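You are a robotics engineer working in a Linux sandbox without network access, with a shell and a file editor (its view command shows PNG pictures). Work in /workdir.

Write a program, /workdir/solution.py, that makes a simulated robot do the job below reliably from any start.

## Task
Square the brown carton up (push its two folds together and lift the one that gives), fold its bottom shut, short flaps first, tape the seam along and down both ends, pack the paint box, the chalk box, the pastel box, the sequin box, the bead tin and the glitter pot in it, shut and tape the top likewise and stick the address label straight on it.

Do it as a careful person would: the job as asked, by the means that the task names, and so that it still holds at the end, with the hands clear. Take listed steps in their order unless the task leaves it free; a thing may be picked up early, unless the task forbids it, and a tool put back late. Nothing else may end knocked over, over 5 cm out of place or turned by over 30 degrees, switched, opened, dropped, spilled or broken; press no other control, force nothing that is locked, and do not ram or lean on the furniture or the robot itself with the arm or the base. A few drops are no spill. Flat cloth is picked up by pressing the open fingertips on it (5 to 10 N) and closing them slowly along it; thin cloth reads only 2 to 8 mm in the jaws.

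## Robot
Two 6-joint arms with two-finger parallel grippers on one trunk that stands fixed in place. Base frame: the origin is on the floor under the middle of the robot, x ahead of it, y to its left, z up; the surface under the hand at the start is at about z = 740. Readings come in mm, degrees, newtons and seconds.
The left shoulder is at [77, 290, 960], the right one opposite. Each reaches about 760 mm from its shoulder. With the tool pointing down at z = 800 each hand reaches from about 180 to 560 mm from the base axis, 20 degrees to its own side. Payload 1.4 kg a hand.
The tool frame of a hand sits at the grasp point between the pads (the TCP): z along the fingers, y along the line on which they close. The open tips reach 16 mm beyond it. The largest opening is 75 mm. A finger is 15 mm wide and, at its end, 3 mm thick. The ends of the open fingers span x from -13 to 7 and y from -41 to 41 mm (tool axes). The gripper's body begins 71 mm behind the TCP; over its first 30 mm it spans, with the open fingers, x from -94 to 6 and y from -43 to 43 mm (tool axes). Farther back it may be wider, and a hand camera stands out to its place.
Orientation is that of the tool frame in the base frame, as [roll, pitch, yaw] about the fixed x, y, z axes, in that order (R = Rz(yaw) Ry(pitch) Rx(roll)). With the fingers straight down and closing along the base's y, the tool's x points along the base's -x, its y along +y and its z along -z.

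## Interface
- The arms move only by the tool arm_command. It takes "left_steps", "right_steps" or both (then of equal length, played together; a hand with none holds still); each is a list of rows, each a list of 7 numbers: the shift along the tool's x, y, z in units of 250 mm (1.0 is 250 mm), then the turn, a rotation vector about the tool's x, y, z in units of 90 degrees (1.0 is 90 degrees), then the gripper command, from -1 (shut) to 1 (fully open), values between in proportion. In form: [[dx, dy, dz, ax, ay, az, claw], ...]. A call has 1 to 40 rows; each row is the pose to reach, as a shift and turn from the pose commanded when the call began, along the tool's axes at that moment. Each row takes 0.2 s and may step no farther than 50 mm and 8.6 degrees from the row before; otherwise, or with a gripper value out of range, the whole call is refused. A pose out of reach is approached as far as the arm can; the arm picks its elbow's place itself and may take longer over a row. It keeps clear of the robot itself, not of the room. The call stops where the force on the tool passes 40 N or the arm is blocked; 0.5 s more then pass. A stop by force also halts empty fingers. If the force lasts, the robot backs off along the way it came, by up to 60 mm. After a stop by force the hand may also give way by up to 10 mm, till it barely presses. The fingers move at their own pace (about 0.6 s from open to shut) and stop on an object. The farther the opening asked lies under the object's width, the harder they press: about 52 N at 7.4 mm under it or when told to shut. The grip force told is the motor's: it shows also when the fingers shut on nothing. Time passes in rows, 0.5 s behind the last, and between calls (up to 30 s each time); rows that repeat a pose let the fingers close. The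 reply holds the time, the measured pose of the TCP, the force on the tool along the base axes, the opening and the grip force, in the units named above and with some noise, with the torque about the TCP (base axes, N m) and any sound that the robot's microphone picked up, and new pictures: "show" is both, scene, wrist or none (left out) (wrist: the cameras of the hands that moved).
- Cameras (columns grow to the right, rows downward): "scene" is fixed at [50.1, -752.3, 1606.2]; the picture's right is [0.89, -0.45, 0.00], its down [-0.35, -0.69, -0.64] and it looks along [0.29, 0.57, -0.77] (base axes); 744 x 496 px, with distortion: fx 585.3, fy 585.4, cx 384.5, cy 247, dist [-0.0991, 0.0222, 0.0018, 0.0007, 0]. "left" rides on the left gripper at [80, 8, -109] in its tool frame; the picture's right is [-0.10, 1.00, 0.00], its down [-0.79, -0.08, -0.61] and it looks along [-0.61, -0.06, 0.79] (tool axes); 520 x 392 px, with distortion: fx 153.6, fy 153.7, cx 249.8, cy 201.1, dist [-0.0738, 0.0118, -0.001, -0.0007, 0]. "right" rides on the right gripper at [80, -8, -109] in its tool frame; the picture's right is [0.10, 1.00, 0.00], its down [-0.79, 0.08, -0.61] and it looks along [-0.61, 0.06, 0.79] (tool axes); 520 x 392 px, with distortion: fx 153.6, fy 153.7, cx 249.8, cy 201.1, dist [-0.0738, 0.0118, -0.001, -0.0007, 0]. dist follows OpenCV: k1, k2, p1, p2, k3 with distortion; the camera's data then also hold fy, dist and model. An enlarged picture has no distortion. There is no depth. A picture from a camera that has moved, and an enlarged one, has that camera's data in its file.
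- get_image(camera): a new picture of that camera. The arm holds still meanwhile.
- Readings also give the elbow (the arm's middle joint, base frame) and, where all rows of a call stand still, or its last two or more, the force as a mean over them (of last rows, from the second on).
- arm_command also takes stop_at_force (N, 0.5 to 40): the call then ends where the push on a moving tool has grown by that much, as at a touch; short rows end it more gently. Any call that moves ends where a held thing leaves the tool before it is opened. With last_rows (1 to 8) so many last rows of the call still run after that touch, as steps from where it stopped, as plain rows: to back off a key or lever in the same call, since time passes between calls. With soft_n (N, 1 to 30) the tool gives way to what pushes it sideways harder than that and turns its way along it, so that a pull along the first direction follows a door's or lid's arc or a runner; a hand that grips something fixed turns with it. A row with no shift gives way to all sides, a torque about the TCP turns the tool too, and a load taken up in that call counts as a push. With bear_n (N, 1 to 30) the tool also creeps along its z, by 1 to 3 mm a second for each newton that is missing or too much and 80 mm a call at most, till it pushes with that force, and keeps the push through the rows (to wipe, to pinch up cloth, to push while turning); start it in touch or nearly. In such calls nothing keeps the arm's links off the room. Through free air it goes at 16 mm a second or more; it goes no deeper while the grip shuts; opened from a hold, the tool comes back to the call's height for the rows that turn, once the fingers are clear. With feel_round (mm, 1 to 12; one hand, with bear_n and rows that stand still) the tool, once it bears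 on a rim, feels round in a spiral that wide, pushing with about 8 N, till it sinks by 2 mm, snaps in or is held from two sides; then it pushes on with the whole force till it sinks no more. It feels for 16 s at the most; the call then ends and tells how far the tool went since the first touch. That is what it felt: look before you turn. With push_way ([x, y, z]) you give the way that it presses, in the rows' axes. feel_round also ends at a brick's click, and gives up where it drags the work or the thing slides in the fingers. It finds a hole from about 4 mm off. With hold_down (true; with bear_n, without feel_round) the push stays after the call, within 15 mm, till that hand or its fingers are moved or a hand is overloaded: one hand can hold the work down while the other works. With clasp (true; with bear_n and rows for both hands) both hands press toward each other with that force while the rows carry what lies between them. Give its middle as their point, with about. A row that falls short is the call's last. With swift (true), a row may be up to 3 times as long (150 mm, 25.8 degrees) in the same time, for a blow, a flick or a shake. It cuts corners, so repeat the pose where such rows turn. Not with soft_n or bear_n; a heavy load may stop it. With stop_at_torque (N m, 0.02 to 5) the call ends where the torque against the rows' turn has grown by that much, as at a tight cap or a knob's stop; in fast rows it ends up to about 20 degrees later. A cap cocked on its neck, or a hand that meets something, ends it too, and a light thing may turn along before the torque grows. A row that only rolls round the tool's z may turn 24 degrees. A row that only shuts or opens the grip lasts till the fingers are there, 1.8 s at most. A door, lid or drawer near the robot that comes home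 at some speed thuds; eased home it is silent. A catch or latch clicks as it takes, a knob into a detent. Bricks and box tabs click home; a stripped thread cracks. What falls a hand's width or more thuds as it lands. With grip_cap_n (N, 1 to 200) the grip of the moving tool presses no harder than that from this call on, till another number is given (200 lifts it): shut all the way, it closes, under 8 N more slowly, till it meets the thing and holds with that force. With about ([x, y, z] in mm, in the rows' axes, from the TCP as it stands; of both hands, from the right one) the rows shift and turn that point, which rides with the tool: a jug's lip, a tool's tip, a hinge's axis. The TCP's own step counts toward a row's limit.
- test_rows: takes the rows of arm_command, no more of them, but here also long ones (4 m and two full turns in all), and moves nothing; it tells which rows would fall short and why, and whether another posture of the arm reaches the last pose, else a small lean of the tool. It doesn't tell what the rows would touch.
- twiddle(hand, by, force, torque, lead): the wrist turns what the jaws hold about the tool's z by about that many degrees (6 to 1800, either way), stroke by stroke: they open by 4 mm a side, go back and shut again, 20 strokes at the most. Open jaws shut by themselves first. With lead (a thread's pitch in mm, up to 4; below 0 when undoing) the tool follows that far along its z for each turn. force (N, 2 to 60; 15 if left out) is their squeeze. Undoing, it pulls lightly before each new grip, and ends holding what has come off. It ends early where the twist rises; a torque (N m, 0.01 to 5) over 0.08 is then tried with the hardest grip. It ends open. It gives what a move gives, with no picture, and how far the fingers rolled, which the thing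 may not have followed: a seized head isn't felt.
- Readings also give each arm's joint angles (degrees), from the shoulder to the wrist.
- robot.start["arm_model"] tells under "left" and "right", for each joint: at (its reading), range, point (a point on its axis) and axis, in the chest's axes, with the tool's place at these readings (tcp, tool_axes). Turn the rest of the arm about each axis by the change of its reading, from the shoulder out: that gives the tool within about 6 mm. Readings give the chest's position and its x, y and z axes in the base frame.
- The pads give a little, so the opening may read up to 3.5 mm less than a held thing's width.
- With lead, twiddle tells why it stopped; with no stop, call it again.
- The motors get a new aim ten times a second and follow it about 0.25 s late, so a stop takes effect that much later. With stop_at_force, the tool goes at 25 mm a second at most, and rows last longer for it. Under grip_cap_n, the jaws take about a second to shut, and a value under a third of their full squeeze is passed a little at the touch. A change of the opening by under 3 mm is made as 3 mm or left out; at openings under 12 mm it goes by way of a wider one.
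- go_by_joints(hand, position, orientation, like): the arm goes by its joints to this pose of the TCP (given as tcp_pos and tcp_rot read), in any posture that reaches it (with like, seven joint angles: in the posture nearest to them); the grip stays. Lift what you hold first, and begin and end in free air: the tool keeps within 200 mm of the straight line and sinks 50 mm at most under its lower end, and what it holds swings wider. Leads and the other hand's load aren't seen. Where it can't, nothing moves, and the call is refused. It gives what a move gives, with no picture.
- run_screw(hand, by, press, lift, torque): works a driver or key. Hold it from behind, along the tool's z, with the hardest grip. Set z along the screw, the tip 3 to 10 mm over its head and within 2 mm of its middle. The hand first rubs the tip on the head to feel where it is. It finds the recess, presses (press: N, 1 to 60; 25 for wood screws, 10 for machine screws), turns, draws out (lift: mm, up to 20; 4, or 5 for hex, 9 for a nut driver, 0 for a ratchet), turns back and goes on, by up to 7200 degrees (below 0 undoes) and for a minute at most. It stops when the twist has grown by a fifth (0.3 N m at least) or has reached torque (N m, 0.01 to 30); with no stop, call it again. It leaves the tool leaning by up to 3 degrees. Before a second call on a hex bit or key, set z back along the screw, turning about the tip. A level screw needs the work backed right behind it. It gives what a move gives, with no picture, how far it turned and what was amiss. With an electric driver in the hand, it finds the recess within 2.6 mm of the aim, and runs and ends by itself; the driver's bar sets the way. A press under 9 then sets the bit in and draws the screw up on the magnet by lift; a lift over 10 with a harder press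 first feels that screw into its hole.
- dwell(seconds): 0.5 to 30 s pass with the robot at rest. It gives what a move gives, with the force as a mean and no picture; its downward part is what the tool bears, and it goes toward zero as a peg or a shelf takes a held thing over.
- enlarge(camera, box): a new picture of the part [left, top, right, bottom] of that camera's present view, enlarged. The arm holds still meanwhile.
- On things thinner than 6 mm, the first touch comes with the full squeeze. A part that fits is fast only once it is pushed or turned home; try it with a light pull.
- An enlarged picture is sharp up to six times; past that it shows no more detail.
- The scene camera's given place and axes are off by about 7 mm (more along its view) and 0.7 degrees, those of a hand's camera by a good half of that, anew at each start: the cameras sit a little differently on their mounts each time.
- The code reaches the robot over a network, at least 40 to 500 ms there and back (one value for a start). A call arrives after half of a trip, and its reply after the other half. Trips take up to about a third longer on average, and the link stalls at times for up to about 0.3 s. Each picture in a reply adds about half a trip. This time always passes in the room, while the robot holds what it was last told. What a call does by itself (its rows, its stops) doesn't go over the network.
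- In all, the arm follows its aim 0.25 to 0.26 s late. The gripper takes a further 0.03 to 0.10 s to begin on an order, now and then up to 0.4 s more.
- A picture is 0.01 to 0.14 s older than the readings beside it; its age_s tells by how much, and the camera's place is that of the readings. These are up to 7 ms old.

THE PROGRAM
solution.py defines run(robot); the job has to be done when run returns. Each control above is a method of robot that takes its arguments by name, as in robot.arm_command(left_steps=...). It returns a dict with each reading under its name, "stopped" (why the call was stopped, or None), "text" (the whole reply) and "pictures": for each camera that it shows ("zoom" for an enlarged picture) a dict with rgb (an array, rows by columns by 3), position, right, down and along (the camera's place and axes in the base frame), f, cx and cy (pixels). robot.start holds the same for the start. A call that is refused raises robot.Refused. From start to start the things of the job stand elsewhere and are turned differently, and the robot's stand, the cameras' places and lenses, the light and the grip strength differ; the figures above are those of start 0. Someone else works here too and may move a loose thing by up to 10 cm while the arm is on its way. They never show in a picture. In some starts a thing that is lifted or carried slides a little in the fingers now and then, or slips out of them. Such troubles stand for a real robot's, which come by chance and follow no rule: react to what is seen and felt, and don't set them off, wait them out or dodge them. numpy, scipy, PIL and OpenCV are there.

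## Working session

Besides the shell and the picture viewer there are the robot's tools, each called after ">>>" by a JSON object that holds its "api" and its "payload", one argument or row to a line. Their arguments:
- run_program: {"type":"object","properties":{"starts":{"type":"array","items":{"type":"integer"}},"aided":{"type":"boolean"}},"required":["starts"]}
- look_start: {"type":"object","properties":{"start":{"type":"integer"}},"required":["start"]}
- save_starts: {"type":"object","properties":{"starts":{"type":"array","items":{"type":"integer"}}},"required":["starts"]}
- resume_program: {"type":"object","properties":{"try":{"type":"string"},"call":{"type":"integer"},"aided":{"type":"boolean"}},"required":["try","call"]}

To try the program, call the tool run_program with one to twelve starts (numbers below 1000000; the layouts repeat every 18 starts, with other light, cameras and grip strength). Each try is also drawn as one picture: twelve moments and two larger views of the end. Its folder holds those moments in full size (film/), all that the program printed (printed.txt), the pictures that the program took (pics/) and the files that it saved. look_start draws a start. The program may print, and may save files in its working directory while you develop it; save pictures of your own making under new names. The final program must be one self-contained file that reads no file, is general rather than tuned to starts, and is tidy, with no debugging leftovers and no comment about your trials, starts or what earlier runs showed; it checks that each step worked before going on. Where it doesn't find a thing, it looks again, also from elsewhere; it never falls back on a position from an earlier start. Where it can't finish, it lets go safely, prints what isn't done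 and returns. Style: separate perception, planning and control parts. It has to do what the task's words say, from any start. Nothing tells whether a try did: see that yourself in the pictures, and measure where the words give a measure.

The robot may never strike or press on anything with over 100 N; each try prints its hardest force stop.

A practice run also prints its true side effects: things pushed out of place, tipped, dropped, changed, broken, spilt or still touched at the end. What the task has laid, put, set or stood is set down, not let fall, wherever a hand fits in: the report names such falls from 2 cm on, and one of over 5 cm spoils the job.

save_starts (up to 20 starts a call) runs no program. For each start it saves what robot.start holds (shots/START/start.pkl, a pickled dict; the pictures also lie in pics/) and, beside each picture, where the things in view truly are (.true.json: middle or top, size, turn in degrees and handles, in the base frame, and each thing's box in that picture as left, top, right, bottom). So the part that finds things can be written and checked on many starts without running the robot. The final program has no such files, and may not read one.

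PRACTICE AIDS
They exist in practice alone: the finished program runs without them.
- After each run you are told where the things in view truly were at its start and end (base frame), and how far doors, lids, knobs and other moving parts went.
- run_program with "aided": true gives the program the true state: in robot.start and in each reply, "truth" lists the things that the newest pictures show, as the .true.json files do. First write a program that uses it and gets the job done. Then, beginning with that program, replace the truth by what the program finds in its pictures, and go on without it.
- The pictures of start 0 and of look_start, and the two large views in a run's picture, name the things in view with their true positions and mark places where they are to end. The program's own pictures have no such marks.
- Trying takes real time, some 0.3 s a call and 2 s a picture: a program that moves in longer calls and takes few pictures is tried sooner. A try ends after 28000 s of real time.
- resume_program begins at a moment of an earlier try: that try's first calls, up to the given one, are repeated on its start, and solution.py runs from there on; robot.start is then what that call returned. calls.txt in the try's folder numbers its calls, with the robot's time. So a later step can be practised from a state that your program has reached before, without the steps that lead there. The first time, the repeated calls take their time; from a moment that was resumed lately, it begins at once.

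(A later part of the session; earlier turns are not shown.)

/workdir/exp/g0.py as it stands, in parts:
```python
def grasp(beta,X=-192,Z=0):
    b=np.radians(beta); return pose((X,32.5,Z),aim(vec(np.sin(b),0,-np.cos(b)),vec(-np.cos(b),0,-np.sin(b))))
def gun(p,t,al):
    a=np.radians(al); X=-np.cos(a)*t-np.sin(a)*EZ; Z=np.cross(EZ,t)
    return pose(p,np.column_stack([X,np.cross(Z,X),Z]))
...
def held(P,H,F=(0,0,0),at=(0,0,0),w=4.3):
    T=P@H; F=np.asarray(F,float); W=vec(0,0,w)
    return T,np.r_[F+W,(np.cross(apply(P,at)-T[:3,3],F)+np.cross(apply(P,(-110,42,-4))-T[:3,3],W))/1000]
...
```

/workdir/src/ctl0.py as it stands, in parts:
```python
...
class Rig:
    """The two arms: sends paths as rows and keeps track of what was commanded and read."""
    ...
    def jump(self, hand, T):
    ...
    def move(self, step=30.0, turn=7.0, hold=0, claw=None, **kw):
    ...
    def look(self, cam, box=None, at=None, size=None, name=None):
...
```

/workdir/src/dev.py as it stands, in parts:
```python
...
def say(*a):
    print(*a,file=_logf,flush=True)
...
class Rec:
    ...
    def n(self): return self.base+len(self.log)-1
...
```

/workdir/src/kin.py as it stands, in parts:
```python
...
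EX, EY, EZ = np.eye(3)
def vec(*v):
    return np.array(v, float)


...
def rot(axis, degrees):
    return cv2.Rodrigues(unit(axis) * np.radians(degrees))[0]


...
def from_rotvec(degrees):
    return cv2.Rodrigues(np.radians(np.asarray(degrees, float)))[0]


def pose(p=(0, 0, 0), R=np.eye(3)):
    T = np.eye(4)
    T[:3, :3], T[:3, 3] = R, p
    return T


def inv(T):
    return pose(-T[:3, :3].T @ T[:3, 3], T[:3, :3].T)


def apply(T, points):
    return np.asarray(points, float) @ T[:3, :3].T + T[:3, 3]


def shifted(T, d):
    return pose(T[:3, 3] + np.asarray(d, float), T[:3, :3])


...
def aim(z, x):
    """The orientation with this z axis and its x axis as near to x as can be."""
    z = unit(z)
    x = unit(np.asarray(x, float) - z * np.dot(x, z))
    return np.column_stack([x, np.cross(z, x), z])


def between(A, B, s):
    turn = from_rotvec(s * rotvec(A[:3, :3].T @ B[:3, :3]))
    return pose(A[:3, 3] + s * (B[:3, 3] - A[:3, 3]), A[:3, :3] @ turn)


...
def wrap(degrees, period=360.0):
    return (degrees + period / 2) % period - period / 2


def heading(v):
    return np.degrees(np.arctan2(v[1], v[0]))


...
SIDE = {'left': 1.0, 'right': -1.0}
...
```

View /workdir/tmp/a.png

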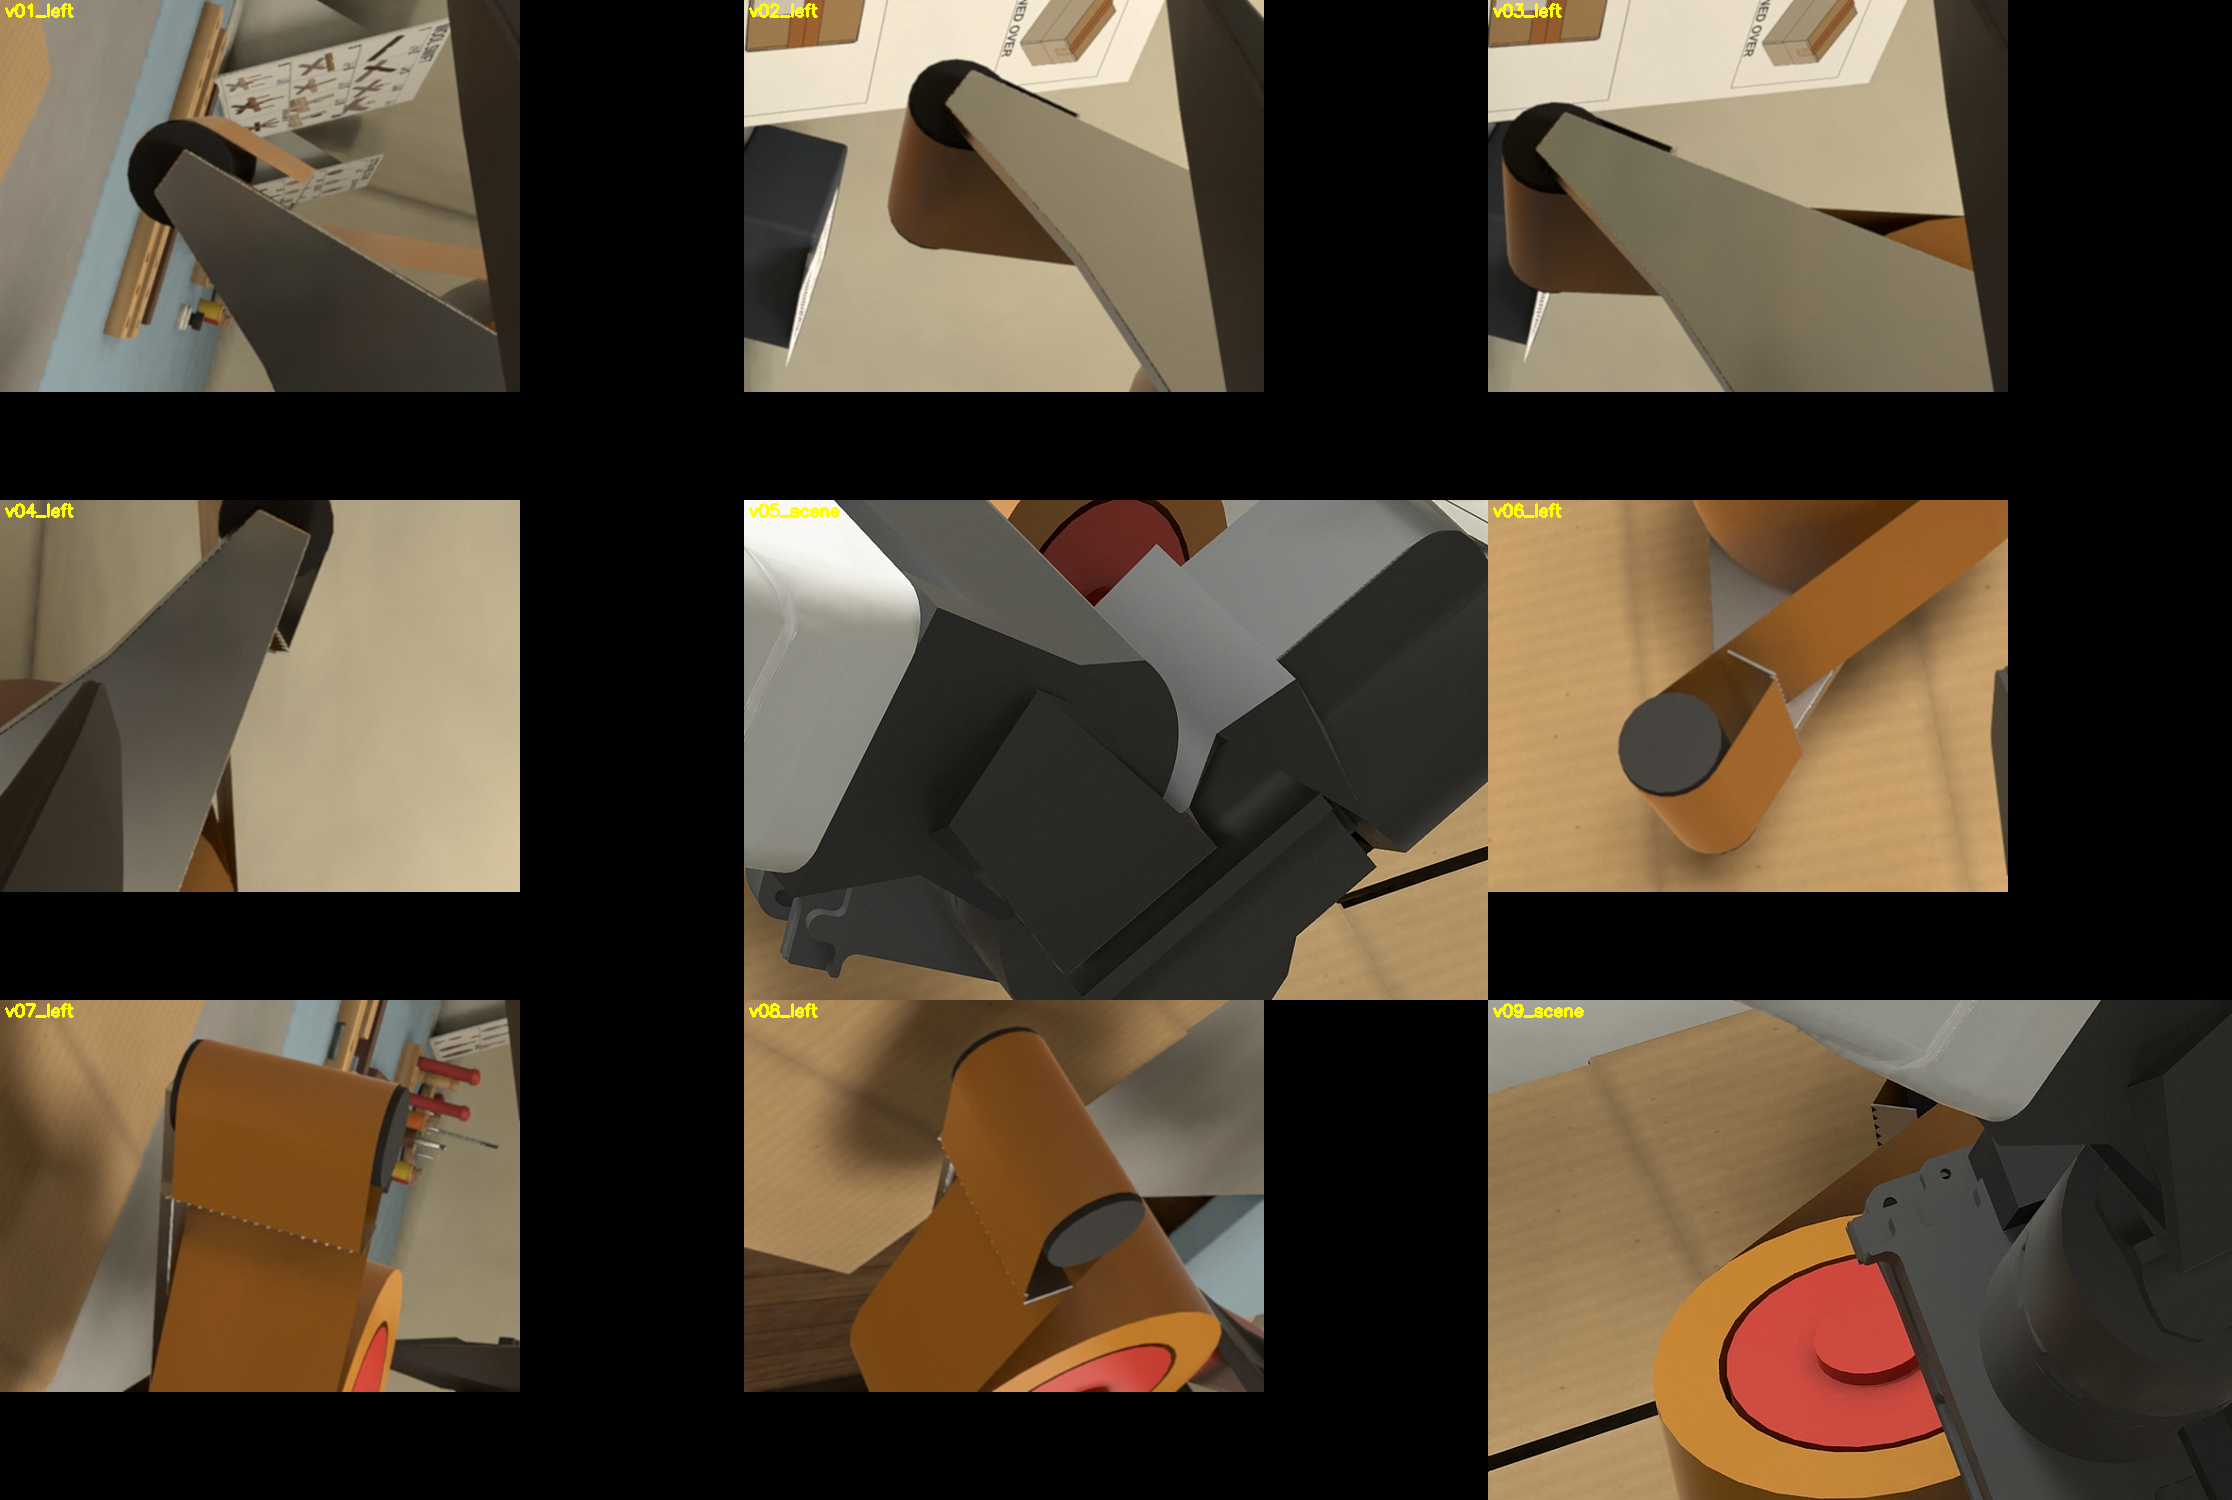

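```bash
cd /workdir; cat >> exp/g0.py <<'E'
def gtruth(rig):
    for cam in ('scene','left','right'):
        t={k['name']:k for k in rig.robot.get_image(camera=cam)['truth']}
        g=t.get('red tape gun')
        if g and 'handles' in g: return g,t
    return None,t
def fitgun(g,P0):
    def res(x):
        P=pose(P0[:3,3]+x[:3],from_rotvec(x[3:])@P0[:3,:3])
        return np.r_[apply(P,(-141.5,50.5,0))-g['centre'],apply(P,(-235,32.5,0))-g['handles'][0],2*(np.degrees(np.arccos(P[2,2]))-g['tilt']),2*wrap(heading(P[:2,0])-g['yaw'])*np.hypot(*P[:2,0]),0.05*x[3:]]
    x=least_squares(res,np.zeros(6)).x
    return pose(P0[:3,3]+x[:3],from_rotvec(x[3:])@P0[:3,:3])
def where(rig,H):
    P0=rig.read['right']@inv(H); g,t=gtruth(rig)
    if g is None: say('   no gun truth'); return H
    P=fitgun(g,P0)
    say('   roller',P[:3,3],'alpha %.0f'%np.degrees(np.arctan2(-P[2,0],P[2,1])),'tilt',g['tilt'],'vs read',P[:3,3]-P0[:3,3],[n for n in t if 'tape' in n and 'gun' not in n and 'measure' not in n],'carton',t.get('brown carton',{}).get('centre'))
    return inv(P)@rig.read['right']
E
cat > exp/e7.py <<'E'
def experiment(robot):
    rig=Rig(robot); H=grasp(40,-195,-2); rig.claw['right']=-1
    t=-rot(EZ,15)@EX; c=vec(410,-160,762)
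    g=lambda s,z,al,f=0:held(gun(c+t*s+EZ*z,t,al),H,-EZ*f,w=3.5)
    rig.jump('right',g(-70,70,55)[0])
    R=aim(vec(0.3,-0.8,-0.9),vec(-1,0,0))
    Lp=lambda z:pose(vec(420,-20,z)-R[:,2]*16,R)
    rig.jump('left',Lp(830))
    rig.move(left=[Lp(760),(Lp(749),-EZ*12)],step=15,claw=-1)
    for c,al,f in [(vec(425,-130,764),55,16),(vec(410,-190,764),30,10),(vec(390,-250,764),75,20)]:
        rig.move(right=g(-60,30,al),step=10,hold=2); H=where(rig,H)
        rig.move(right=g(-60,10,al),step=10,hold=2); H=where(rig,H)
        rig.move(right=[g(-60,0,al),g(-60,0,al,f)],step=3,hold=10); where(rig,H)
        for s in (-50,-30,20):
            rig.move(right=g(s,0,al,f),step=3,hold=1); where(rig,H)
        rig.move(right=g(25,30,al),step=5,hold=1); where(rig,H)
        rig.look('left',at=c,size=300); rig.look('scene',at=c,size=400)
E
./b exp/g0.py exp/e7.py
```

```text
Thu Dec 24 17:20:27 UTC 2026
```

>>> {"api": "resume_program", "payload": {
  "try": "011_start4",
  "call": 15,
  "aided": true
}}

```text
start 4: the program ran to its end; ended at 119 s after 53 calls; force stops 0; side effects: order carton left is still touched; order gun is still touched; picture: runs/015_start4/film.png
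truly, at the start (base frame, mm): brown carton middle [441.0, -61.0, 742.0], turned -110.0 degrees; paint box middle [465.0, 187.0, 754.0], turned 158.0 degrees; brown carton inside top [400.0, -45.0, 828.0], turned -110.0 degrees; chalk box middle [345.0, 187.0, 751.0], turned -102.0 degrees; pastel box middle [447.0, 299.0, 750.0], turned -51.0 degrees; sequin box middle [589.0, 113.0, 752.0], turned 129.0 degrees; bead tin middle [569.0, 216.0, 752.0], turned -116.0 degrees; glitter pot middle [677.0, 190.0, 756.0], turned 167.0 degrees; address label middle [681.0, -525.0, 815.0], turned -95.0 degrees; wooden gift tray middle [350.0, 480.0, 755.0], turned -90.0 degrees; round tape measure middle [394.0, 658.0, 752.0], turned 90.0 degrees; brown carton back bottom flap middle [294.0, -187.0, 752.0], turned to 0.0 degrees (shut 90.0, open 0.0); ribbon roll middle [220.0, 658.0, 753.0], turned 90.0 degrees; needle case middle [451.0, 658.0, 763.0], turned 90.0 degrees; brown carton right bottom flap middle [285.0, -221.0, 745.0], turned to -0.0 degrees (shut 90.0, open 0.0); brown carton back wall middle [382.0, -220.0, 752.0], turned to 178.0 degrees (shut 90.0, open 0.0)
truly, at the end (base frame, mm): brown carton middle [445.0, -61.0, 742.0], turned -109.0 degrees; paint box middle [465.0, 187.0, 754.0], turned 158.0 degrees; brown carton inside top [402.0, -46.0, 828.0], turned -109.0 degrees; chalk box middle [345.0, 187.0, 751.0], turned -102.0 degrees; pastel box middle [447.0, 299.0, 750.0], turned -51.0 degrees; sequin box middle [589.0, 113.0, 752.0], turned 129.0 degrees; bead tin middle [569.0, 216.0, 752.0], turned -116.0 degrees; glitter pot middle [677.0, 190.0, 756.0], turned 167.0 degrees; address label middle [681.0, -525.0, 815.0], turned -95.0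 degrees; brown carton left wall middle [456.0, -28.0, 749.0], turned to 2.0 degrees (shut 90.0, open 0.0); brown carton left bottom flap middle [371.0, 2.0, 748.0], turned to 0.0 degrees (shut 90.0, open 0.0); red tape gun middle [335.0, -208.0, 872.0], turned 124.0 degrees; brown carton front bottom flap middle [356.0, -30.0, 742.0], turned to 0.1 degrees (shut 90.0, open 0.0); brown carton left top flap middle [541.0, -57.0, 748.0], turned to 0.1 degrees (shut 90.0, open 0.0); brown carton front top flap middle [533.0, -91.0, 742.0], turned to 0.1 degrees (shut 90.0, open 0.0); brown carton back bottom flap middle [301.0, -191.0, 751.0], turned to 0.5 degrees (shut 90.0, open 0.0)
truly, parts that move: brown carton back bottom flap turns from 90 (shut) to 0 (open) degrees: 0 at the start, 0 to 0.5 on the way, 0.5 at the end; brown carton right bottom flap turns from 90 (shut) to 0 (open) degrees: -0 at the start, -0 to -0 on the way, -0 at the end; brown carton back wall turns from 90 (shut) to 0 (open) degrees: 178 at the start, 178 to 178 on the way, 178 at the end; brown carton left wall turns from 90 (shut) to 0 (open) degrees: 2 at the start, 2 to 2 on the way, 2 at the end; brown carton left bottom flap turns from 90 (shut) to 0 (open) degrees: 0 at the start, 0 to 0 on the way, 0 at the end; brown carton front bottom flap turns from 90 (shut) to 0 (open) degrees: 0 at the start, 0 to 0.1 on the way, 0.1 at the end; brown carton left top flap turns from 90 (shut) to 0 (open) degrees: 0 at the start, 0 to 0.2 on the way, 0.1 at the end; brown carton front top flap turns from 90 (shut) to 0 (open) degrees: 0 at the start, 0 to 0.1 on the way, 0.1 at the end
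```

```bash
cd /workdir; ./show 3 0.6
```

```text
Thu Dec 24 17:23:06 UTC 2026
move 3 l [409.  -3. 759.] err [-7.  6. -2.] 2d F [ 0.1  1.7 14.8] o 0.0 
move 4 r [ 400. -136.  971.] err [-0. -1. -1.] 1d F [ 0.3 -0.7 -2.8] o 21.8 
   roller [ 478.8 -100.1  803.4] alpha 55 tilt 93 vs read [-3.9 19.5 11.3] [] carton [441.0, -61.0, 742.0]
move 6 r [ 400. -139.  940.] err [ 1. -1. -2.] 1d F [ 0.2 -0.9 -2.2] o 21.8 
   roller [ 484.8 -116.4  772. ] alpha 55 tilt 90 vs read [ 3.1 -0.   0.9] [] carton [441.0, -61.0, 742.0]
move 9 r [ 397. -140.  927.] err [-1. -2. -5.] 2d F [ 0.6 -0.8 12.4] o 21.8 
   roller [ 480.8 -115.3  763.6] alpha 56 tilt 90 vs read [3.2 5.2 7.2] [] carton [441.0, -61.0, 742.0]
move 11 r [ 391. -142.  925.] err [ 2. -1. -6.] 1d F [3.1 1.  9.3] o 21.8 
   roller [ 479.2 -115.4  763.8] alpha 54 tilt 89 vs read [5.1 7.2 7.5] [] carton [441.0, -61.0, 742.0]
move 13 r [ 373. -147.  924.] err [ 4. -1. -7.] 2d F [ 2.8  0.2 10.2] o 21.8 
   roller [ 464.5 -120.8  764.4] alpha 53 tilt 89 vs read [5.1 7.8 7.7] [] carton [441.0, -61.0, 742.0]
move 15 r [ 326. -162.  926.] err [ 5. -3. -6.] 2d F [1.6 1.4 9.4] o 21.8 
   roller [ 415.9 -137.   764.2] alpha 54 tilt 89 vs read [4.5 7.5 6.6] [] carton [441.0, -61.0, 742.0]
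move 17 r [ 315. -161.  956.] err [-2. -1. -6.] 1d F [ 0.9  0.2 -5.7] o 21.8 
   roller [ 393.5 -137.7  785.9] alpha 57 tilt 90 vs read [-2.2  2.  -0.2] [] carton [441.0, -61.0, 742.0]
move 21 r [ 320. -215.  907.] err [-3. -0. -2.] 1d F [-1.9  1.7 -3.1] o 21.8 
   roller [ 464.2 -172.8  785.5] alpha 31 tilt 90 vs read [ 2.   2.7 -3.3] [] carton [441.0, -61.0, 742.0]
move 23 r [ 319. -214.  891.] err [-1.  0. -1.] 1d F [-0.1 -0.1 -2.3] o 21.8 
   roller [ 464.7 -174.4  769.4] alpha 31 tilt 90 vs read [-0.8  0.4 -1.7] [] carton [441.0, -61.0, 742.0]
move 25 r [ 320. -216.  879.] err [ 0. -1. -4.] 2d F [0.2 0.8 5.3] o 21.8 
   roller [ 468.4 -176.6  763.5] alpha 30 tilt 89 vs read [2.7 2.1 7.5] [] carton [441.0, -61.0, 742.0]
move 27 r [ 312. -219.  878.] err [ 2. -1. -5.] 2d F [1.  2.9 4.1] o 21.8 
   roller [ 461.7 -177.4  763.6] alpha 29 tilt 89 vs read [3.2 4.5 7.3] [] carton [441.0, -61.0, 742.0]
move 29 r [ 293. -225.  878.] err [ 2. -2. -5.] 1d F [1.2 0.7 3.7] o 21.8 
   roller [ 443.8 -183.1  765.1] alpha 29 tilt 89 vs read [4.6 4.1 8.8] [] carton [441.0, -61.0, 742.0]
move 31 r [ 252. -234.  879.] err [ 9.  2. -4.] 1d F [0.9 1.  3.7] o 21.8 ["right hand out of reach, approached as far as the arm can: row 17 (row 17: the arm would meet the robot's body; short by 5.0 mm and 1.0 degrees)"]
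   roller [ 401.6 -194.4  764.1] alpha 29 tilt 89 vs read [4.1 1.4 7.2] [] carton [441.0, -61.0, 742.0]
move 33 r [ 251. -234.  879.] err [ 13.   3. -34.] 1d F [ 1.2 -0.1  3.6] o 21.8 ["right hand out of reach, approached as far as the arm can: row 2 (row 2: the arm would meet the robot's body; short by 7.0 mm and 2.0 degrees)"]
   roller [ 400.7 -194.4  763.6] alpha 29 tilt 89 vs read [3.3 1.5 6.4] [] carton [441.0, -61.0, 742.0]
move 37 r [ 445. -204.  945.] err [ 20.  38. -41.] 9d F [-2.4  1.2 11.4] o 21.8 
   roller [ 451.8 -172.9  766.6] alpha 79 tilt 98 vs read [ 5.8  5.  13.8] [] carton [441.0, -61.0, 742.0]
move 39 r [ 447. -209.  942.] err [ 21.  35. -12.] 12d F [ 0.3 -0.3 20.7] o 21.8 
   roller [ 447.6 -173.5  766.8] alpha 80 tilt 100 vs read [-2.1 -2.8  2. ] [] carton [441.0, -61.0, 742.0]
move 42 r [ 379. -215.  884.] err [-47.  29. -57.] 40d F [ 0.   3.2 21.9] o 21.8 
   roller [ 278.9 -121.3  771. ] alpha 119 tilt 123 vs read [-6.3 68.1 36.7] [] carton [441.0, -61.0, 742.0]
move 44 r [ 361. -218.  879.] err [-55.  28. -61.] 40d F [ 1.3  4.  20.2] o 21.8 
   roller [ 251.5 -126.3  772.3] alpha 123 tilt 123 vs read [-13.4  71.7  41.9] [] carton [441.0, -61.0, 742.0]
move 46 r [ 349. -222.  885.] err [-48.  30. -56.] 36d F [ 4.5  2.8 17.6] o 21.8 
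   roller [ 271.  -167.3  734.3] alpha 84 tilt 124 vs read [ 5.7 32.7  5.1] [] carton [441.0, -61.0, 742.0]
move 48 r [ 321. -235.  892.] err [-28.  30. -49.] 28d F [ 5.8  2.2 16.8] o 21.8 
   roller [ 241.6 -136.   765. ] alpha 107 tilt 126 vs read [-18.5  73.4  38.8] [] carton [441.0, -61.0, 742.0]
move 50 r [ 324. -236.  908.] err [-21.  31. -63.] 24d F [-4.   2.5 -0.3] o 21.8 
   roller [ 245.1 -157.3  762.8] alpha 104 tilt 119 vs read [-27.6  73.4  26.2] [] carton [444.0, -61.0, 742.0]
```

View /workdir/tmp/a.png

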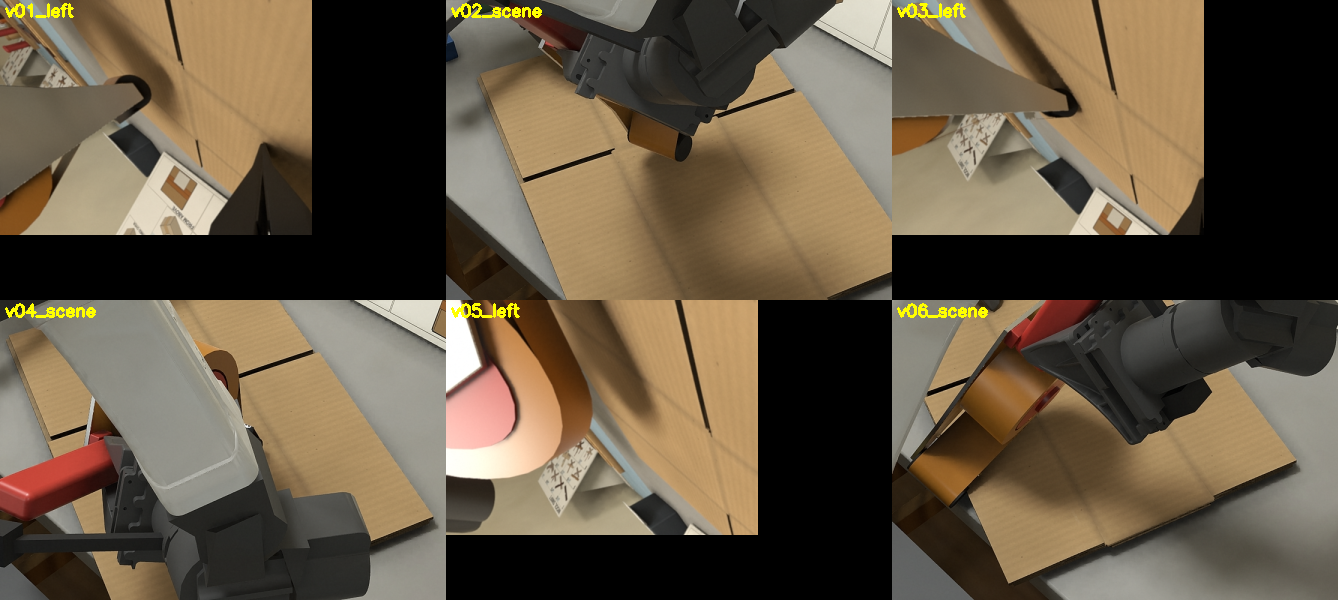

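```bash
cd /workdir; ls tmp/*.png tmp/*.py | tr '\n' ' '; sed -n 1,60p tmp/s3.py | cut -c1-220
```

```text
tmp/a.png tmp/b.png tmp/k.py tmp/k1.py tmp/k2.py tmp/m0.png tmp/m1.png tmp/m2.png tmp/s1.py tmp/s2.py tmp/s3.py tmp/s4.py tmp/s5.py tmp/s6.py tmp/s7.py tmp/sheet.png from tools import *
data=[d for d in pickle.load(open('tmp/cal.pkl','rb')) if len(d[5])>20]
def sheetT(p): return pose((p[0],p[1],p[2]),rot(EZ,p[3])@rot(EY,p[4])@rot(EX,p[5]))@pose(R=np.array([[0,0,1],[-1,0,0],[0,-1,0.]]))
p0=np.array([669.25,-158.59,741,2.45,28.98,0])
AX=lambda h:[-SIDE[h]*EZ,EY,EY,EY,SIDE[h]*EZ,-SIDE[h]*EX]
def torque(h,q):
    F=link_frames(h,q); masses=[(1,(0,0,132),1.47),(2,(122,0,50),0.98),(3,(50,0,10),0.47),(4,(10,0,0),0.4),(5,(70,0,0),0.7)]
    t=np.zeros(6)
    for j in range(6):
        a=F[j][:3,:3]@AX(h)[j]
        for k,c,m in masses:
            if k>=j: t[j]+=a@np.cross(apply(F[k],c)-F[j][:3,3],(0,0,-9.81*m))/1000
    return t
tq=[torque(d[0],d[1]) for d in data]
def run(opts):
    names=[('sheet',6,30),('aff',3,0.03)]+[(h+n,k,s) for h in SIDE for n,k,s in [('off',6,3),('camp',3,4),('camr',3,.5)]]
    if 'k' in opts: names+=[(h+'k',6,.5) for h in SIDE]
    if 'b' in opts: names+=[(h+'b',6,.5) for h in SIDE]
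    if 't' in opts: names+=[(h+'tr',3,3) for h in SIDE]
    if 's' in opts: names+=[(h+'s',6,.02) for h in SIDE]
    if 'base' in opts: names+=[(h+'base',6,2) for h in SIDE]
    sig=np.concatenate([[s]*k for n,k,s in names])
    def unpack(x):
        o={};i=0
        for n,k,s in names: o[n]=x[i:i+k]; i+=k
        return o
    def cam(o,i):
        h,q,Tt,T0,K,m=data[i]
        dq=o[h+'off'].copy()
        if 'k' in opts: dq+=o[h+'k']*tq[i]
        if 'b' in opts: dq+=o[h+'b']*np.tanh(tq[i]/0.1)
        if 's' in opts: dq+=o[h+'s']*(q-[0,20,90,40,90,0])
        T=forward(h,q+dq)@inv(forward(h,q))@Tt
        if 'base' in opts:
            B=pose((60,300*SIDE[h],900)); T=B@pose(o[h+'base'][:3],from_rotvec(o[h+'base'][3:]))@inv(B)@T
        if 't' in opts: T=T@pose(R=from_rotvec(o[h+'tr']))
        return T,T@inv(Tt)@T0@pose(o[h+'camp'],from_rotvec(o[h+'camr']))
    def res(x,each=False):
        o=unpack(x); P=sheetT(p0+o['sheet']); out=[]
        for i,(h,q,Tt,T0,K,m) in enumerate(data):
            a=o['aff']; m3=m[:,:3]@np.array([[1+a[0],0,0],[a[2],1+a[1],0],[0,0,1]])
            c=apply(inv(cam(o,i)[1])@P,m3); out.append((c[:,:2]/c[:,2:]*K[0,0]+K[:2,2]-m[:,3:]).ravel())
        if each: return out
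        return np.r_[np.concatenate(out)/2,x/sig]
    s=least_squares(res,np.zeros(len(sig)),x_scale=sig); o=unpack(s.x)
    e=res(s.x,True); print(opts,'rms',np.sqrt(np.mean(np.concatenate(e)**2)), np.array([np.sqrt(np.mean(k**2)) for k in e]).round(1))
    for k,v in o.items(): print('   ',k,v)
    return o,cam
for opts in [[],['k'],['k','t'],['k','b','t'],['k','b','t','s','base']]: o,cam=run(opts)
for i,d in enumerate(data): print(d[0],cam(o,i)[0][:3,3]-d[2][:3,3],rotvec(d[2][:3,:3].T@cam(o,i)[0][:3,:3]),tq[i])
```

View /workdir/tmp/sheet.png

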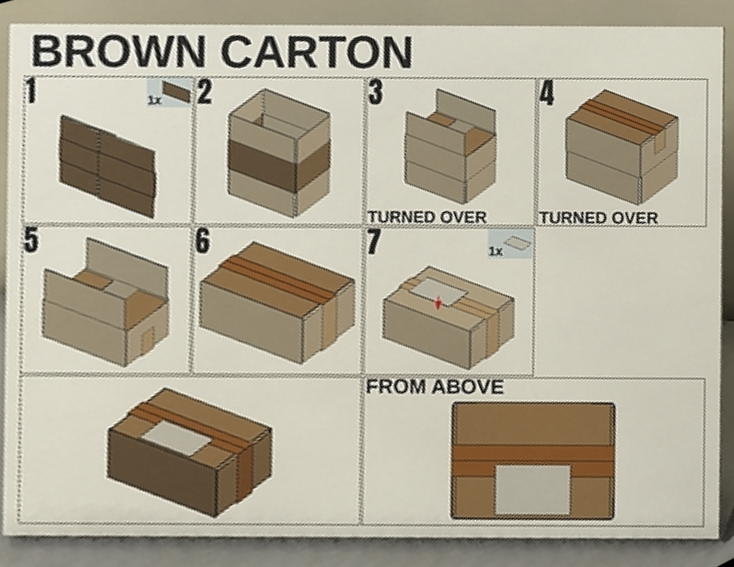

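```bash
cd /workdir; cat > exp/c0.py <<'E'
def flaps(rig,cams=('scene',)):
    t={}
    for cam in cams: t.update({k['name']:k for k in rig.robot.get_image(camera=cam)['truth']})
    ab=lambda n:''.join(w[0] for w in n.split()[2:4]) or 'C'
    say('   TRUTH',' '.join('%s:%s'%(ab(n), round(k['now']) if 'now' in k else (k.get('centre'),k['yaw'],k.get('tilt'))) for n,k in sorted(t.items()) if 'carton' in n and 'inside' not in n), t.get('brown carton inside'))
    return t
def tip(p,R): return pose(np.asarray(p,float)-R[:,2]*16,R)
def clasp_hand(h,C,pitch,off,gam=28,half=121.7):
    s=SIDE[h]; d=rot(EY,pitch)@EX; n=-s*EY; g=np.radians(gam)
    return C@tip(-n*(half+off),aim(np.cos(g)*n+np.sin(g)*d,-d))
E
cat > exp/e9.py <<'E'
def experiment(robot):
    rig=Rig(robot)
    C=pose((403,-77,825),rot(EZ,-15)); p0=30
    rig.claw=dict(left=0.6,right=0.6)
    rig.jump('right',shifted(clasp_hand('right',C,p0,70),(0,0,60))); rig.jump('left',shifted(clasp_hand('left',C,p0,70),(0,0,60)))
    def both(C,off,f,**kw): return {h:(clasp_hand(h,C,p0,off),-SIDE[h]*C[:3,1]*f) for h in SIDE}
    def seq(Cs,off,f): return {h:[both(C,off,f)[h] for C in Cs] for h in SIDE}
    rig.move(**both(C,20,0),step=15); rig.move(**both(C,0,7),step=5,hold=2); flaps(rig)
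    C1=pose((370,-40,875),rot(EZ,0)@rot(EY,90))
    Cs=[shifted(C,(0,0,40))]+[shifted(between(C,C1,s),(0,0,z)) for s,z in [(0.15,65),(0.3,78),(0.5,72),(0.7,62),(0.85,45),(1,20)]]
    rig.move(**seq(Cs[:4],0,7),step=10,turn=4); flaps(rig); rig.look('scene',at=C[:3,3],size=700)
    rig.move(**seq(Cs[4:],0,7),step=10,turn=4); flaps(rig)
    rig.move(**both(C1,0,7),step=4,hold=2); flaps(rig)
    rig.move(**both(C1,40,0),step=8); flaps(rig); rig.look('scene',at=C1[:3,3],size=700)
E
./b exp/g0.py exp/c0.py exp/e9.py
```

```text
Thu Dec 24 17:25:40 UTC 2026
```

>>> {"api": "resume_program", "payload": {
  "try": "009_start4",
  "call": 51,
  "aided": true
}}

```text
start 4: the program ran to its end; ended at 104 s after 15 calls; force stops 0; side effects: order carton back top is still touched; picture: runs/016_start4/film.png
truly, at the start (base frame, mm): brown carton middle [441.0, -61.0, 742.0], turned -110.0 degrees; paint box middle [465.0, 187.0, 754.0], turned 158.0 degrees; brown carton inside top [400.0, -45.0, 828.0], turned -110.0 degrees; chalk box middle [345.0, 187.0, 751.0], turned -102.0 degrees; pastel box middle [447.0, 299.0, 750.0], turned -51.0 degrees; sequin box middle [589.0, 113.0, 752.0], turned 129.0 degrees; bead tin middle [569.0, 216.0, 752.0], turned -116.0 degrees; glitter pot middle [677.0, 190.0, 756.0], turned 167.0 degrees; address label middle [681.0, -525.0, 815.0], turned -95.0 degrees; wooden gift tray middle [350.0, 480.0, 755.0], turned -90.0 degrees; round tape measure middle [394.0, 658.0, 752.0], turned 90.0 degrees; brown carton back bottom flap middle [294.0, -187.0, 752.0], turned to 0.0 degrees (shut 90.0, open 0.0); ribbon roll middle [220.0, 658.0, 753.0], turned 90.0 degrees; needle case middle [451.0, 658.0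, 763.0], turned 90.0 degrees; brown carton right bottom flap middle [285.0, -221.0, 745.0], turned to -0.0 degrees (shut 90.0, open 0.0); brown carton back wall middle [382.0, -220.0, 752.0], turned to 178.0 degrees (shut 90.0, open 0.0)
truly, at the end (base frame, mm): brown carton middle [374.0, -93.0, 746.0], turned -102.0 degrees; paint box middle [477.0, 213.0, 754.0], turned 146.0 degrees; brown carton inside top [337.0, -85.0, 836.0], turned -102.0 degrees; chalk box middle [345.0, 187.0, 751.0], turned -102.0 degrees; pastel box middle [448.0, 300.0, 750.0], turned -50.0 degrees; sequin box middle [589.0, 113.0, 752.0], turned 129.0 degrees; bead tin middle [569.0, 216.0, 752.0], turned -116.0 degrees; glitter pot middle [677.0, 190.0, 756.0], turned 167.0 degrees; address label middle [681.0, -525.0, 815.0], turned -95.0 degrees; brown carton back wall middle [387.0, -99.0, 919.0], turned to 91.4 degrees (shut 90.0, open 0.0); brown carton left bottom flap middle [317.0, 41.0, 840.0], turned to 0.2 degrees (shut 90.0, open 0.0); brown carton back top flap middle [477.0, -118.0, 904.0], turned to 10.3 degrees (shut 90.0, open 0.0); brown carton left wall middle [405.0, 23.0, 832.0], turned to 88.6 degrees (shut 90.0, open 0.0); brown carton right wall middle [356.0, -215.0, 832.0], turned to 88.6 degrees (shut 90.0, open 0.0); brown carton right top flap middle [444.0, -232.0, 825.0], turned to 1.6 degrees (shut 90.0, open 0.0); brown carton back bottom flap middle [295.0, -80.0, 926.0], turned to 0.1 degrees (shut 90.0, open 0.0)
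truly, parts that move: brown carton back bottom flap turns from 90 (shut) to 0 (open) degrees: 0 at the start, 0 to 0.1 on the way, 0.1 at the end; brown carton right bottom flap turns from 90 (shut) to 0 (open) degrees: -0 at the start, -0.4 to -0 on the way, -0.3 at the end; brown carton back wall turns from 90 (shut) to 0 (open) degrees: 178 at the start, 45 to 178 on the way, 91.4 at the end; brown carton left top flap turns from 90 (shut) to 0 (open) degrees: 1.3 at the start, 0.5 to 1.3 on the way, 0.5 at the end; brown carton left wall turns from 90 (shut) to 0 (open) degrees: 53.3 at the start, 53.3 to 128.9 on the way, 88.6 at the end; brown carton back top flap turns from 90 (shut) to 0 (open) degrees: 0 at the start, 0 to 10.3 on the way, 10.3 at the end; brown carton right wall turns from 90 (shut) to 0 (open) degrees: 53.3 at the start, 53.3 to 135 on the way, 88.6 at the end; brown carton right top flap turns from 90 (shut) to 0 (open) degrees: 0.1 at the start, 0.1 to 1.6 on the way, 1.6 at the end
```

```bash
cd /workdir; ./show 3 0.7
```

```text
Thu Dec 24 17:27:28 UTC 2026
move 3 l [439.  76. 832.] err [2. 1. 3.] 0d F [1.3 0.8 1.5] o 59.7 
move 3 r [ 355. -225.  830.] err [-1.  1.  1.] 0d F [ 0.4 -2.5  2.9] o 60.1 
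move 4 l [432.  57. 832.] err [0. 1. 3.] 1d F [ 2.6  8.6 -0.5] o 59.4 
move 4 r [ 360. -210.  831.] err [-1. -3.  2.] 1d F [ -3.4 -11.2   1.4] o 59.7 
   TRUTH C:([408.0, -75.0, 742.0], -105.0, 0) bw:90 lb:0 lt:1 lw:90 rb:0 rt:0 rw:90 {'name': 'brown carton inside', 'top': [365.0, -63.0, 828.0], 'size': [228.0, 158.0], 'yaw': -105.0}
move 6 l [395.  67. 925.] err [ -8. -10.   3.] 2d F [ 1.4  0.  -1.3] o 59.7 
move 6 r [ 362. -184.  940.] err [-5.  8.  4.] 2d F [-2.3  3.5  0. ] o 60.1 
   TRUTH C:([374.0, -92.0, 742.0], -102.0, 0) bb:0 bt:0 bw:87 lb:0 lt:1 lw:93 rt:0 rw:93 {'name': 'brown carton inside', 'top': [330.0, -83.0, 828.0], 'size': [228.0, 158.0], 'yaw': -102.0}
move 9 l [369.  85. 908.] err [ -5. -11.   6.] 2d F [-1.5 -1.3  0.4] o 59.7 
move 9 r [ 390. -163.  940.] err [16. 13. 39.] 9d F [-1.9  2.5  9. ] o 59.7 
   TRUTH C:([374.0, -92.0, 742.0], -102.0, 0) bb:0 bt:6 bw:76 lb:0 lt:1 lw:104 rt:0 rw:104 {'name': 'brown carton inside', 'top': [331.0, -83.0, 829.0], 'size': [228.0, 158.0], 'yaw': -102.0}
move 11 l [374.  88. 902.] err [ 1. -8. 21.] 4d F [-1.7  3.1  5. ] o 59.7 
move 11 r [ 395. -162.  938.] err [21. 14. 57.] 11d F [-0.4  0.7 16.1] o 59.4 
   TRUTH C:([374.0, -92.0, 743.0], -102.0, 2) bt:6 bw:75 lb:0 lt:0 lw:105 rt:1 rw:105 {'name': 'brown carton inside', 'top': [333.0, -84.0, 831.0], 'size': [228.0, 158.0], 'yaw': -102.0}
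move 13 l [372. 136. 883.] err [-1. -0.  1.] 0d F [-2.5 -1.8  0. ] o 59.7 
move 13 r [ 395. -211.  941.] err [22.  5. 60.] 11d F [-4.8  2.7 19.7] o 59.1 
   TRUTH C:([374.0, -93.0, 746.0], -102.0, 5) bb:0 bt:10 bw:91 lb:0 lw:89 rt:2 rw:89 {'name': 'brown carton inside', 'top': [337.0, -85.0, 836.0], 'size': [228.0, 158.0], 'yaw': -102.0}
```

View /workdir/runs/016_start4/film.png

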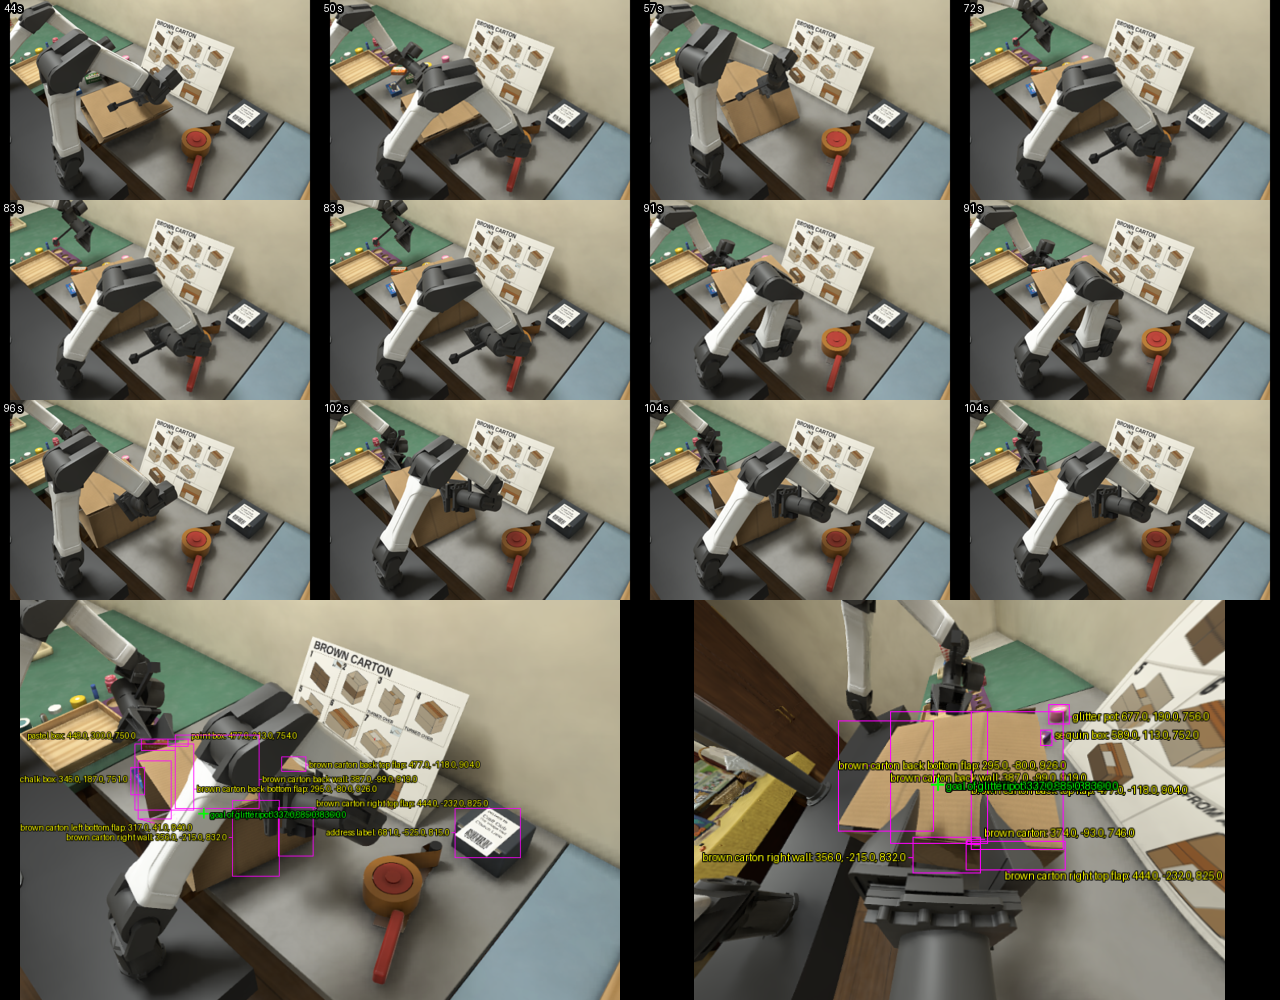

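```bash
cd /workdir; cat > exp/c0.py <<'E'
def flaps(rig,cams=('scene',)):
    t={}
    for cam in cams: t.update({k['name']:k for k in rig.robot.get_image(camera=cam)['truth']})
    ab=lambda n:''.join(w[0] for w in n.split()[2:4]) or 'C'
    say('   TRUTH',' '.join('%s:%s'%(ab(n), round(k['now']) if 'now' in k else (k.get('centre'),k['yaw'],k.get('tilt'))) for n,k in sorted(t.items()) if 'carton' in n and 'inside' not in n))
    return t
def tip(p,R): return pose(np.asarray(p,float)-R[:,2]*16,R)
def clasp_hand(h,C,pitch,off,gam=28,half=121.7,sg=-1):
    s=SIDE[h]; d=rot(EY,pitch)@EX; n=-s*EY; g=np.radians(gam)
    return C@tip(-n*(half+off),aim(np.cos(g)*n+np.sin(g)*d,sg*d))
E
cat > exp/e9.py <<'E'
def experiment(robot):
    rig=Rig(robot)
    C=pose((403,-77,835),rot(EZ,-15)); p0=30
    rig.claw=dict(left=0.6,right=0.6)
    rig.jump('right',shifted(clasp_hand('right',C,p0,70),(0,0,60))); rig.jump('left',shifted(clasp_hand('left',C,p0,70),(0,0,80)))
    def both(C,off,f,**kw): return {h:(clasp_hand(h,C,p0,off),-SIDE[h]*C[:3,1]*f) for h in SIDE}
    rig.move(**both(C,20,0),step=15); rig.move(**both(C,0,8),step=5,hold=2); flaps(rig)
    rig.look('left'); rig.look('right')
    for z in (10,20,30,45):
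        rig.move(**both(shifted(C,(0,0,z)),0,8),step=5,hold=1); flaps(rig)
    rig.look('left'); rig.look('right')
    C=shifted(C,(0,0,-10)); C1=pose((370,-40,875),rot(EZ,0)@rot(EY,90)); 
    for s,z in [(0.08,60),(0.15,65),(0.22,72),(0.3,78),(0.4,75),(0.5,72)]:
        rig.move(**both(shifted(between(C,C1,s),(0,0,z))@pose((0,0,10)),0,8),step=8,turn=3,hold=1); flaps(rig)
    rig.look('left'); rig.look('right')
E
./b exp/g0.py exp/c0.py exp/e9.py
```

```text
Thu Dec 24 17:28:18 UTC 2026
```

>>> {"api": "resume_program", "payload": {
  "try": "009_start4",
  "call": 51,
  "aided": true
}}

```text
start 4: the program ran to its end; ended at 110 s after 31 calls; force stops 0; side effects: none; picture: runs/017_start4/film.png
truly, at the start (base frame, mm): brown carton middle [441.0, -61.0, 742.0], turned -110.0 degrees; paint box middle [465.0, 187.0, 754.0], turned 158.0 degrees; brown carton inside top [400.0, -45.0, 828.0], turned -110.0 degrees; chalk box middle [345.0, 187.0, 751.0], turned -102.0 degrees; pastel box middle [447.0, 299.0, 750.0], turned -51.0 degrees; sequin box middle [589.0, 113.0, 752.0], turned 129.0 degrees; bead tin middle [569.0, 216.0, 752.0], turned -116.0 degrees; glitter pot middle [677.0, 190.0, 756.0], turned 167.0 degrees; address label middle [681.0, -525.0, 815.0], turned -95.0 degrees; wooden gift tray middle [350.0, 480.0, 755.0], turned -90.0 degrees; round tape measure middle [394.0, 658.0, 752.0], turned 90.0 degrees; brown carton back bottom flap middle [294.0, -187.0, 752.0], turned to 0.0 degrees (shut 90.0, open 0.0); ribbon roll middle [220.0, 658.0, 753.0], turned 90.0 degrees; needle case middle [451.0, 658.0, 763.0], turned 90.0 degrees; brown carton right bottom flap middle [285.0, -221.0, 745.0], turned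 to -0.0 degrees (shut 90.0, open 0.0); brown carton back wall middle [382.0, -220.0, 752.0], turned to 178.0 degrees (shut 90.0, open 0.0)
truly, at the end (base frame, mm): brown carton middle [351.0, -93.0, 742.0], turned -98.0 degrees; paint box middle [477.0, 213.0, 754.0], turned 146.0 degrees; pastel box middle [448.0, 300.0, 750.0], turned -50.0 degrees; sequin box middle [589.0, 113.0, 752.0], turned 129.0 degrees; bead tin middle [569.0, 216.0, 752.0], turned -116.0 degrees; glitter pot middle [677.0, 190.0, 756.0], turned 167.0 degrees; address label middle [681.0, -525.0, 815.0], turned -95.0 degrees; brown carton back wall middle [349.0, -103.0, 915.0], turned to 93.4 degrees (shut 90.0, open 0.0); brown carton back top flap middle [442.0, -116.0, 915.0], turned to 0.0 degrees (shut 90.0, open 0.0); brown carton left wall middle [367.0, 23.0, 829.0], turned to 86.6 degrees (shut 90.0, open 0.0); brown carton left top flap middle [456.0, 10.0, 829.0], turned to 1.1 degrees (shut 90.0, open 0.0); brown carton right wall middle [333.0, -218.0, 828.0], turned to 86.6 degrees (shut 90.0, open 0.0); brown carton right top flap middle [422.0, -231.0, 828.0], turned to 0.1 degrees (shut 90.0, open 0.0); brown carton back bottom flap middle [256.0, -89.0, 915.0], turned to 0.1 degrees (shut 90.0, open 0.0); brown carton left bottom flap middle [278.0, 35.0, 829.0], turned to 0.2 degrees (shut 90.0, open 0.0); brown carton right bottom flap middle [244.0, -206.0, 828.0], turned to -0.3 degrees (shut 90.0, open 0.0)
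truly, parts that move: brown carton back bottom flap turns from 90 (shut) to 0 (open) degrees: 0 at the start, 0 to 0.1 on the way, 0.1 at the end; brown carton right bottom flap turns from 90 (shut) to 0 (open) degrees: -0 at the start, -0.3 to -0 on the way, -0.3 at the end; brown carton back wall turns from 90 (shut) to 0 (open) degrees: 178 at the start, 63.4 to 178 on the way, 93.4 at the end; brown carton right wall turns from 90 (shut) to 0 (open) degrees: 86.6 at the start, 86.6 to 116.6 on the way, 86.6 at the end; brown carton right top flap turns from 90 (shut) to 0 (open) degrees: 0.1 at the start, 0.1 to 0.1 on the way, 0.1 at the end; brown carton left wall turns from 90 (shut) to 0 (open) degrees: 86.6 at the start, 86.6 to 116.6 on the way, 86.6 at the end; brown carton left top flap turns from 90 (shut) to 0 (open) degrees: 1.2 at the start, 1.1 to 1.2 on the way, 1.1 at the end; brown carton left bottom flap turns from 90 (shut) to 0 (open) degrees: 0.3 at the start, 0.2 to 0.3 on the way, 0.2 at the end
```

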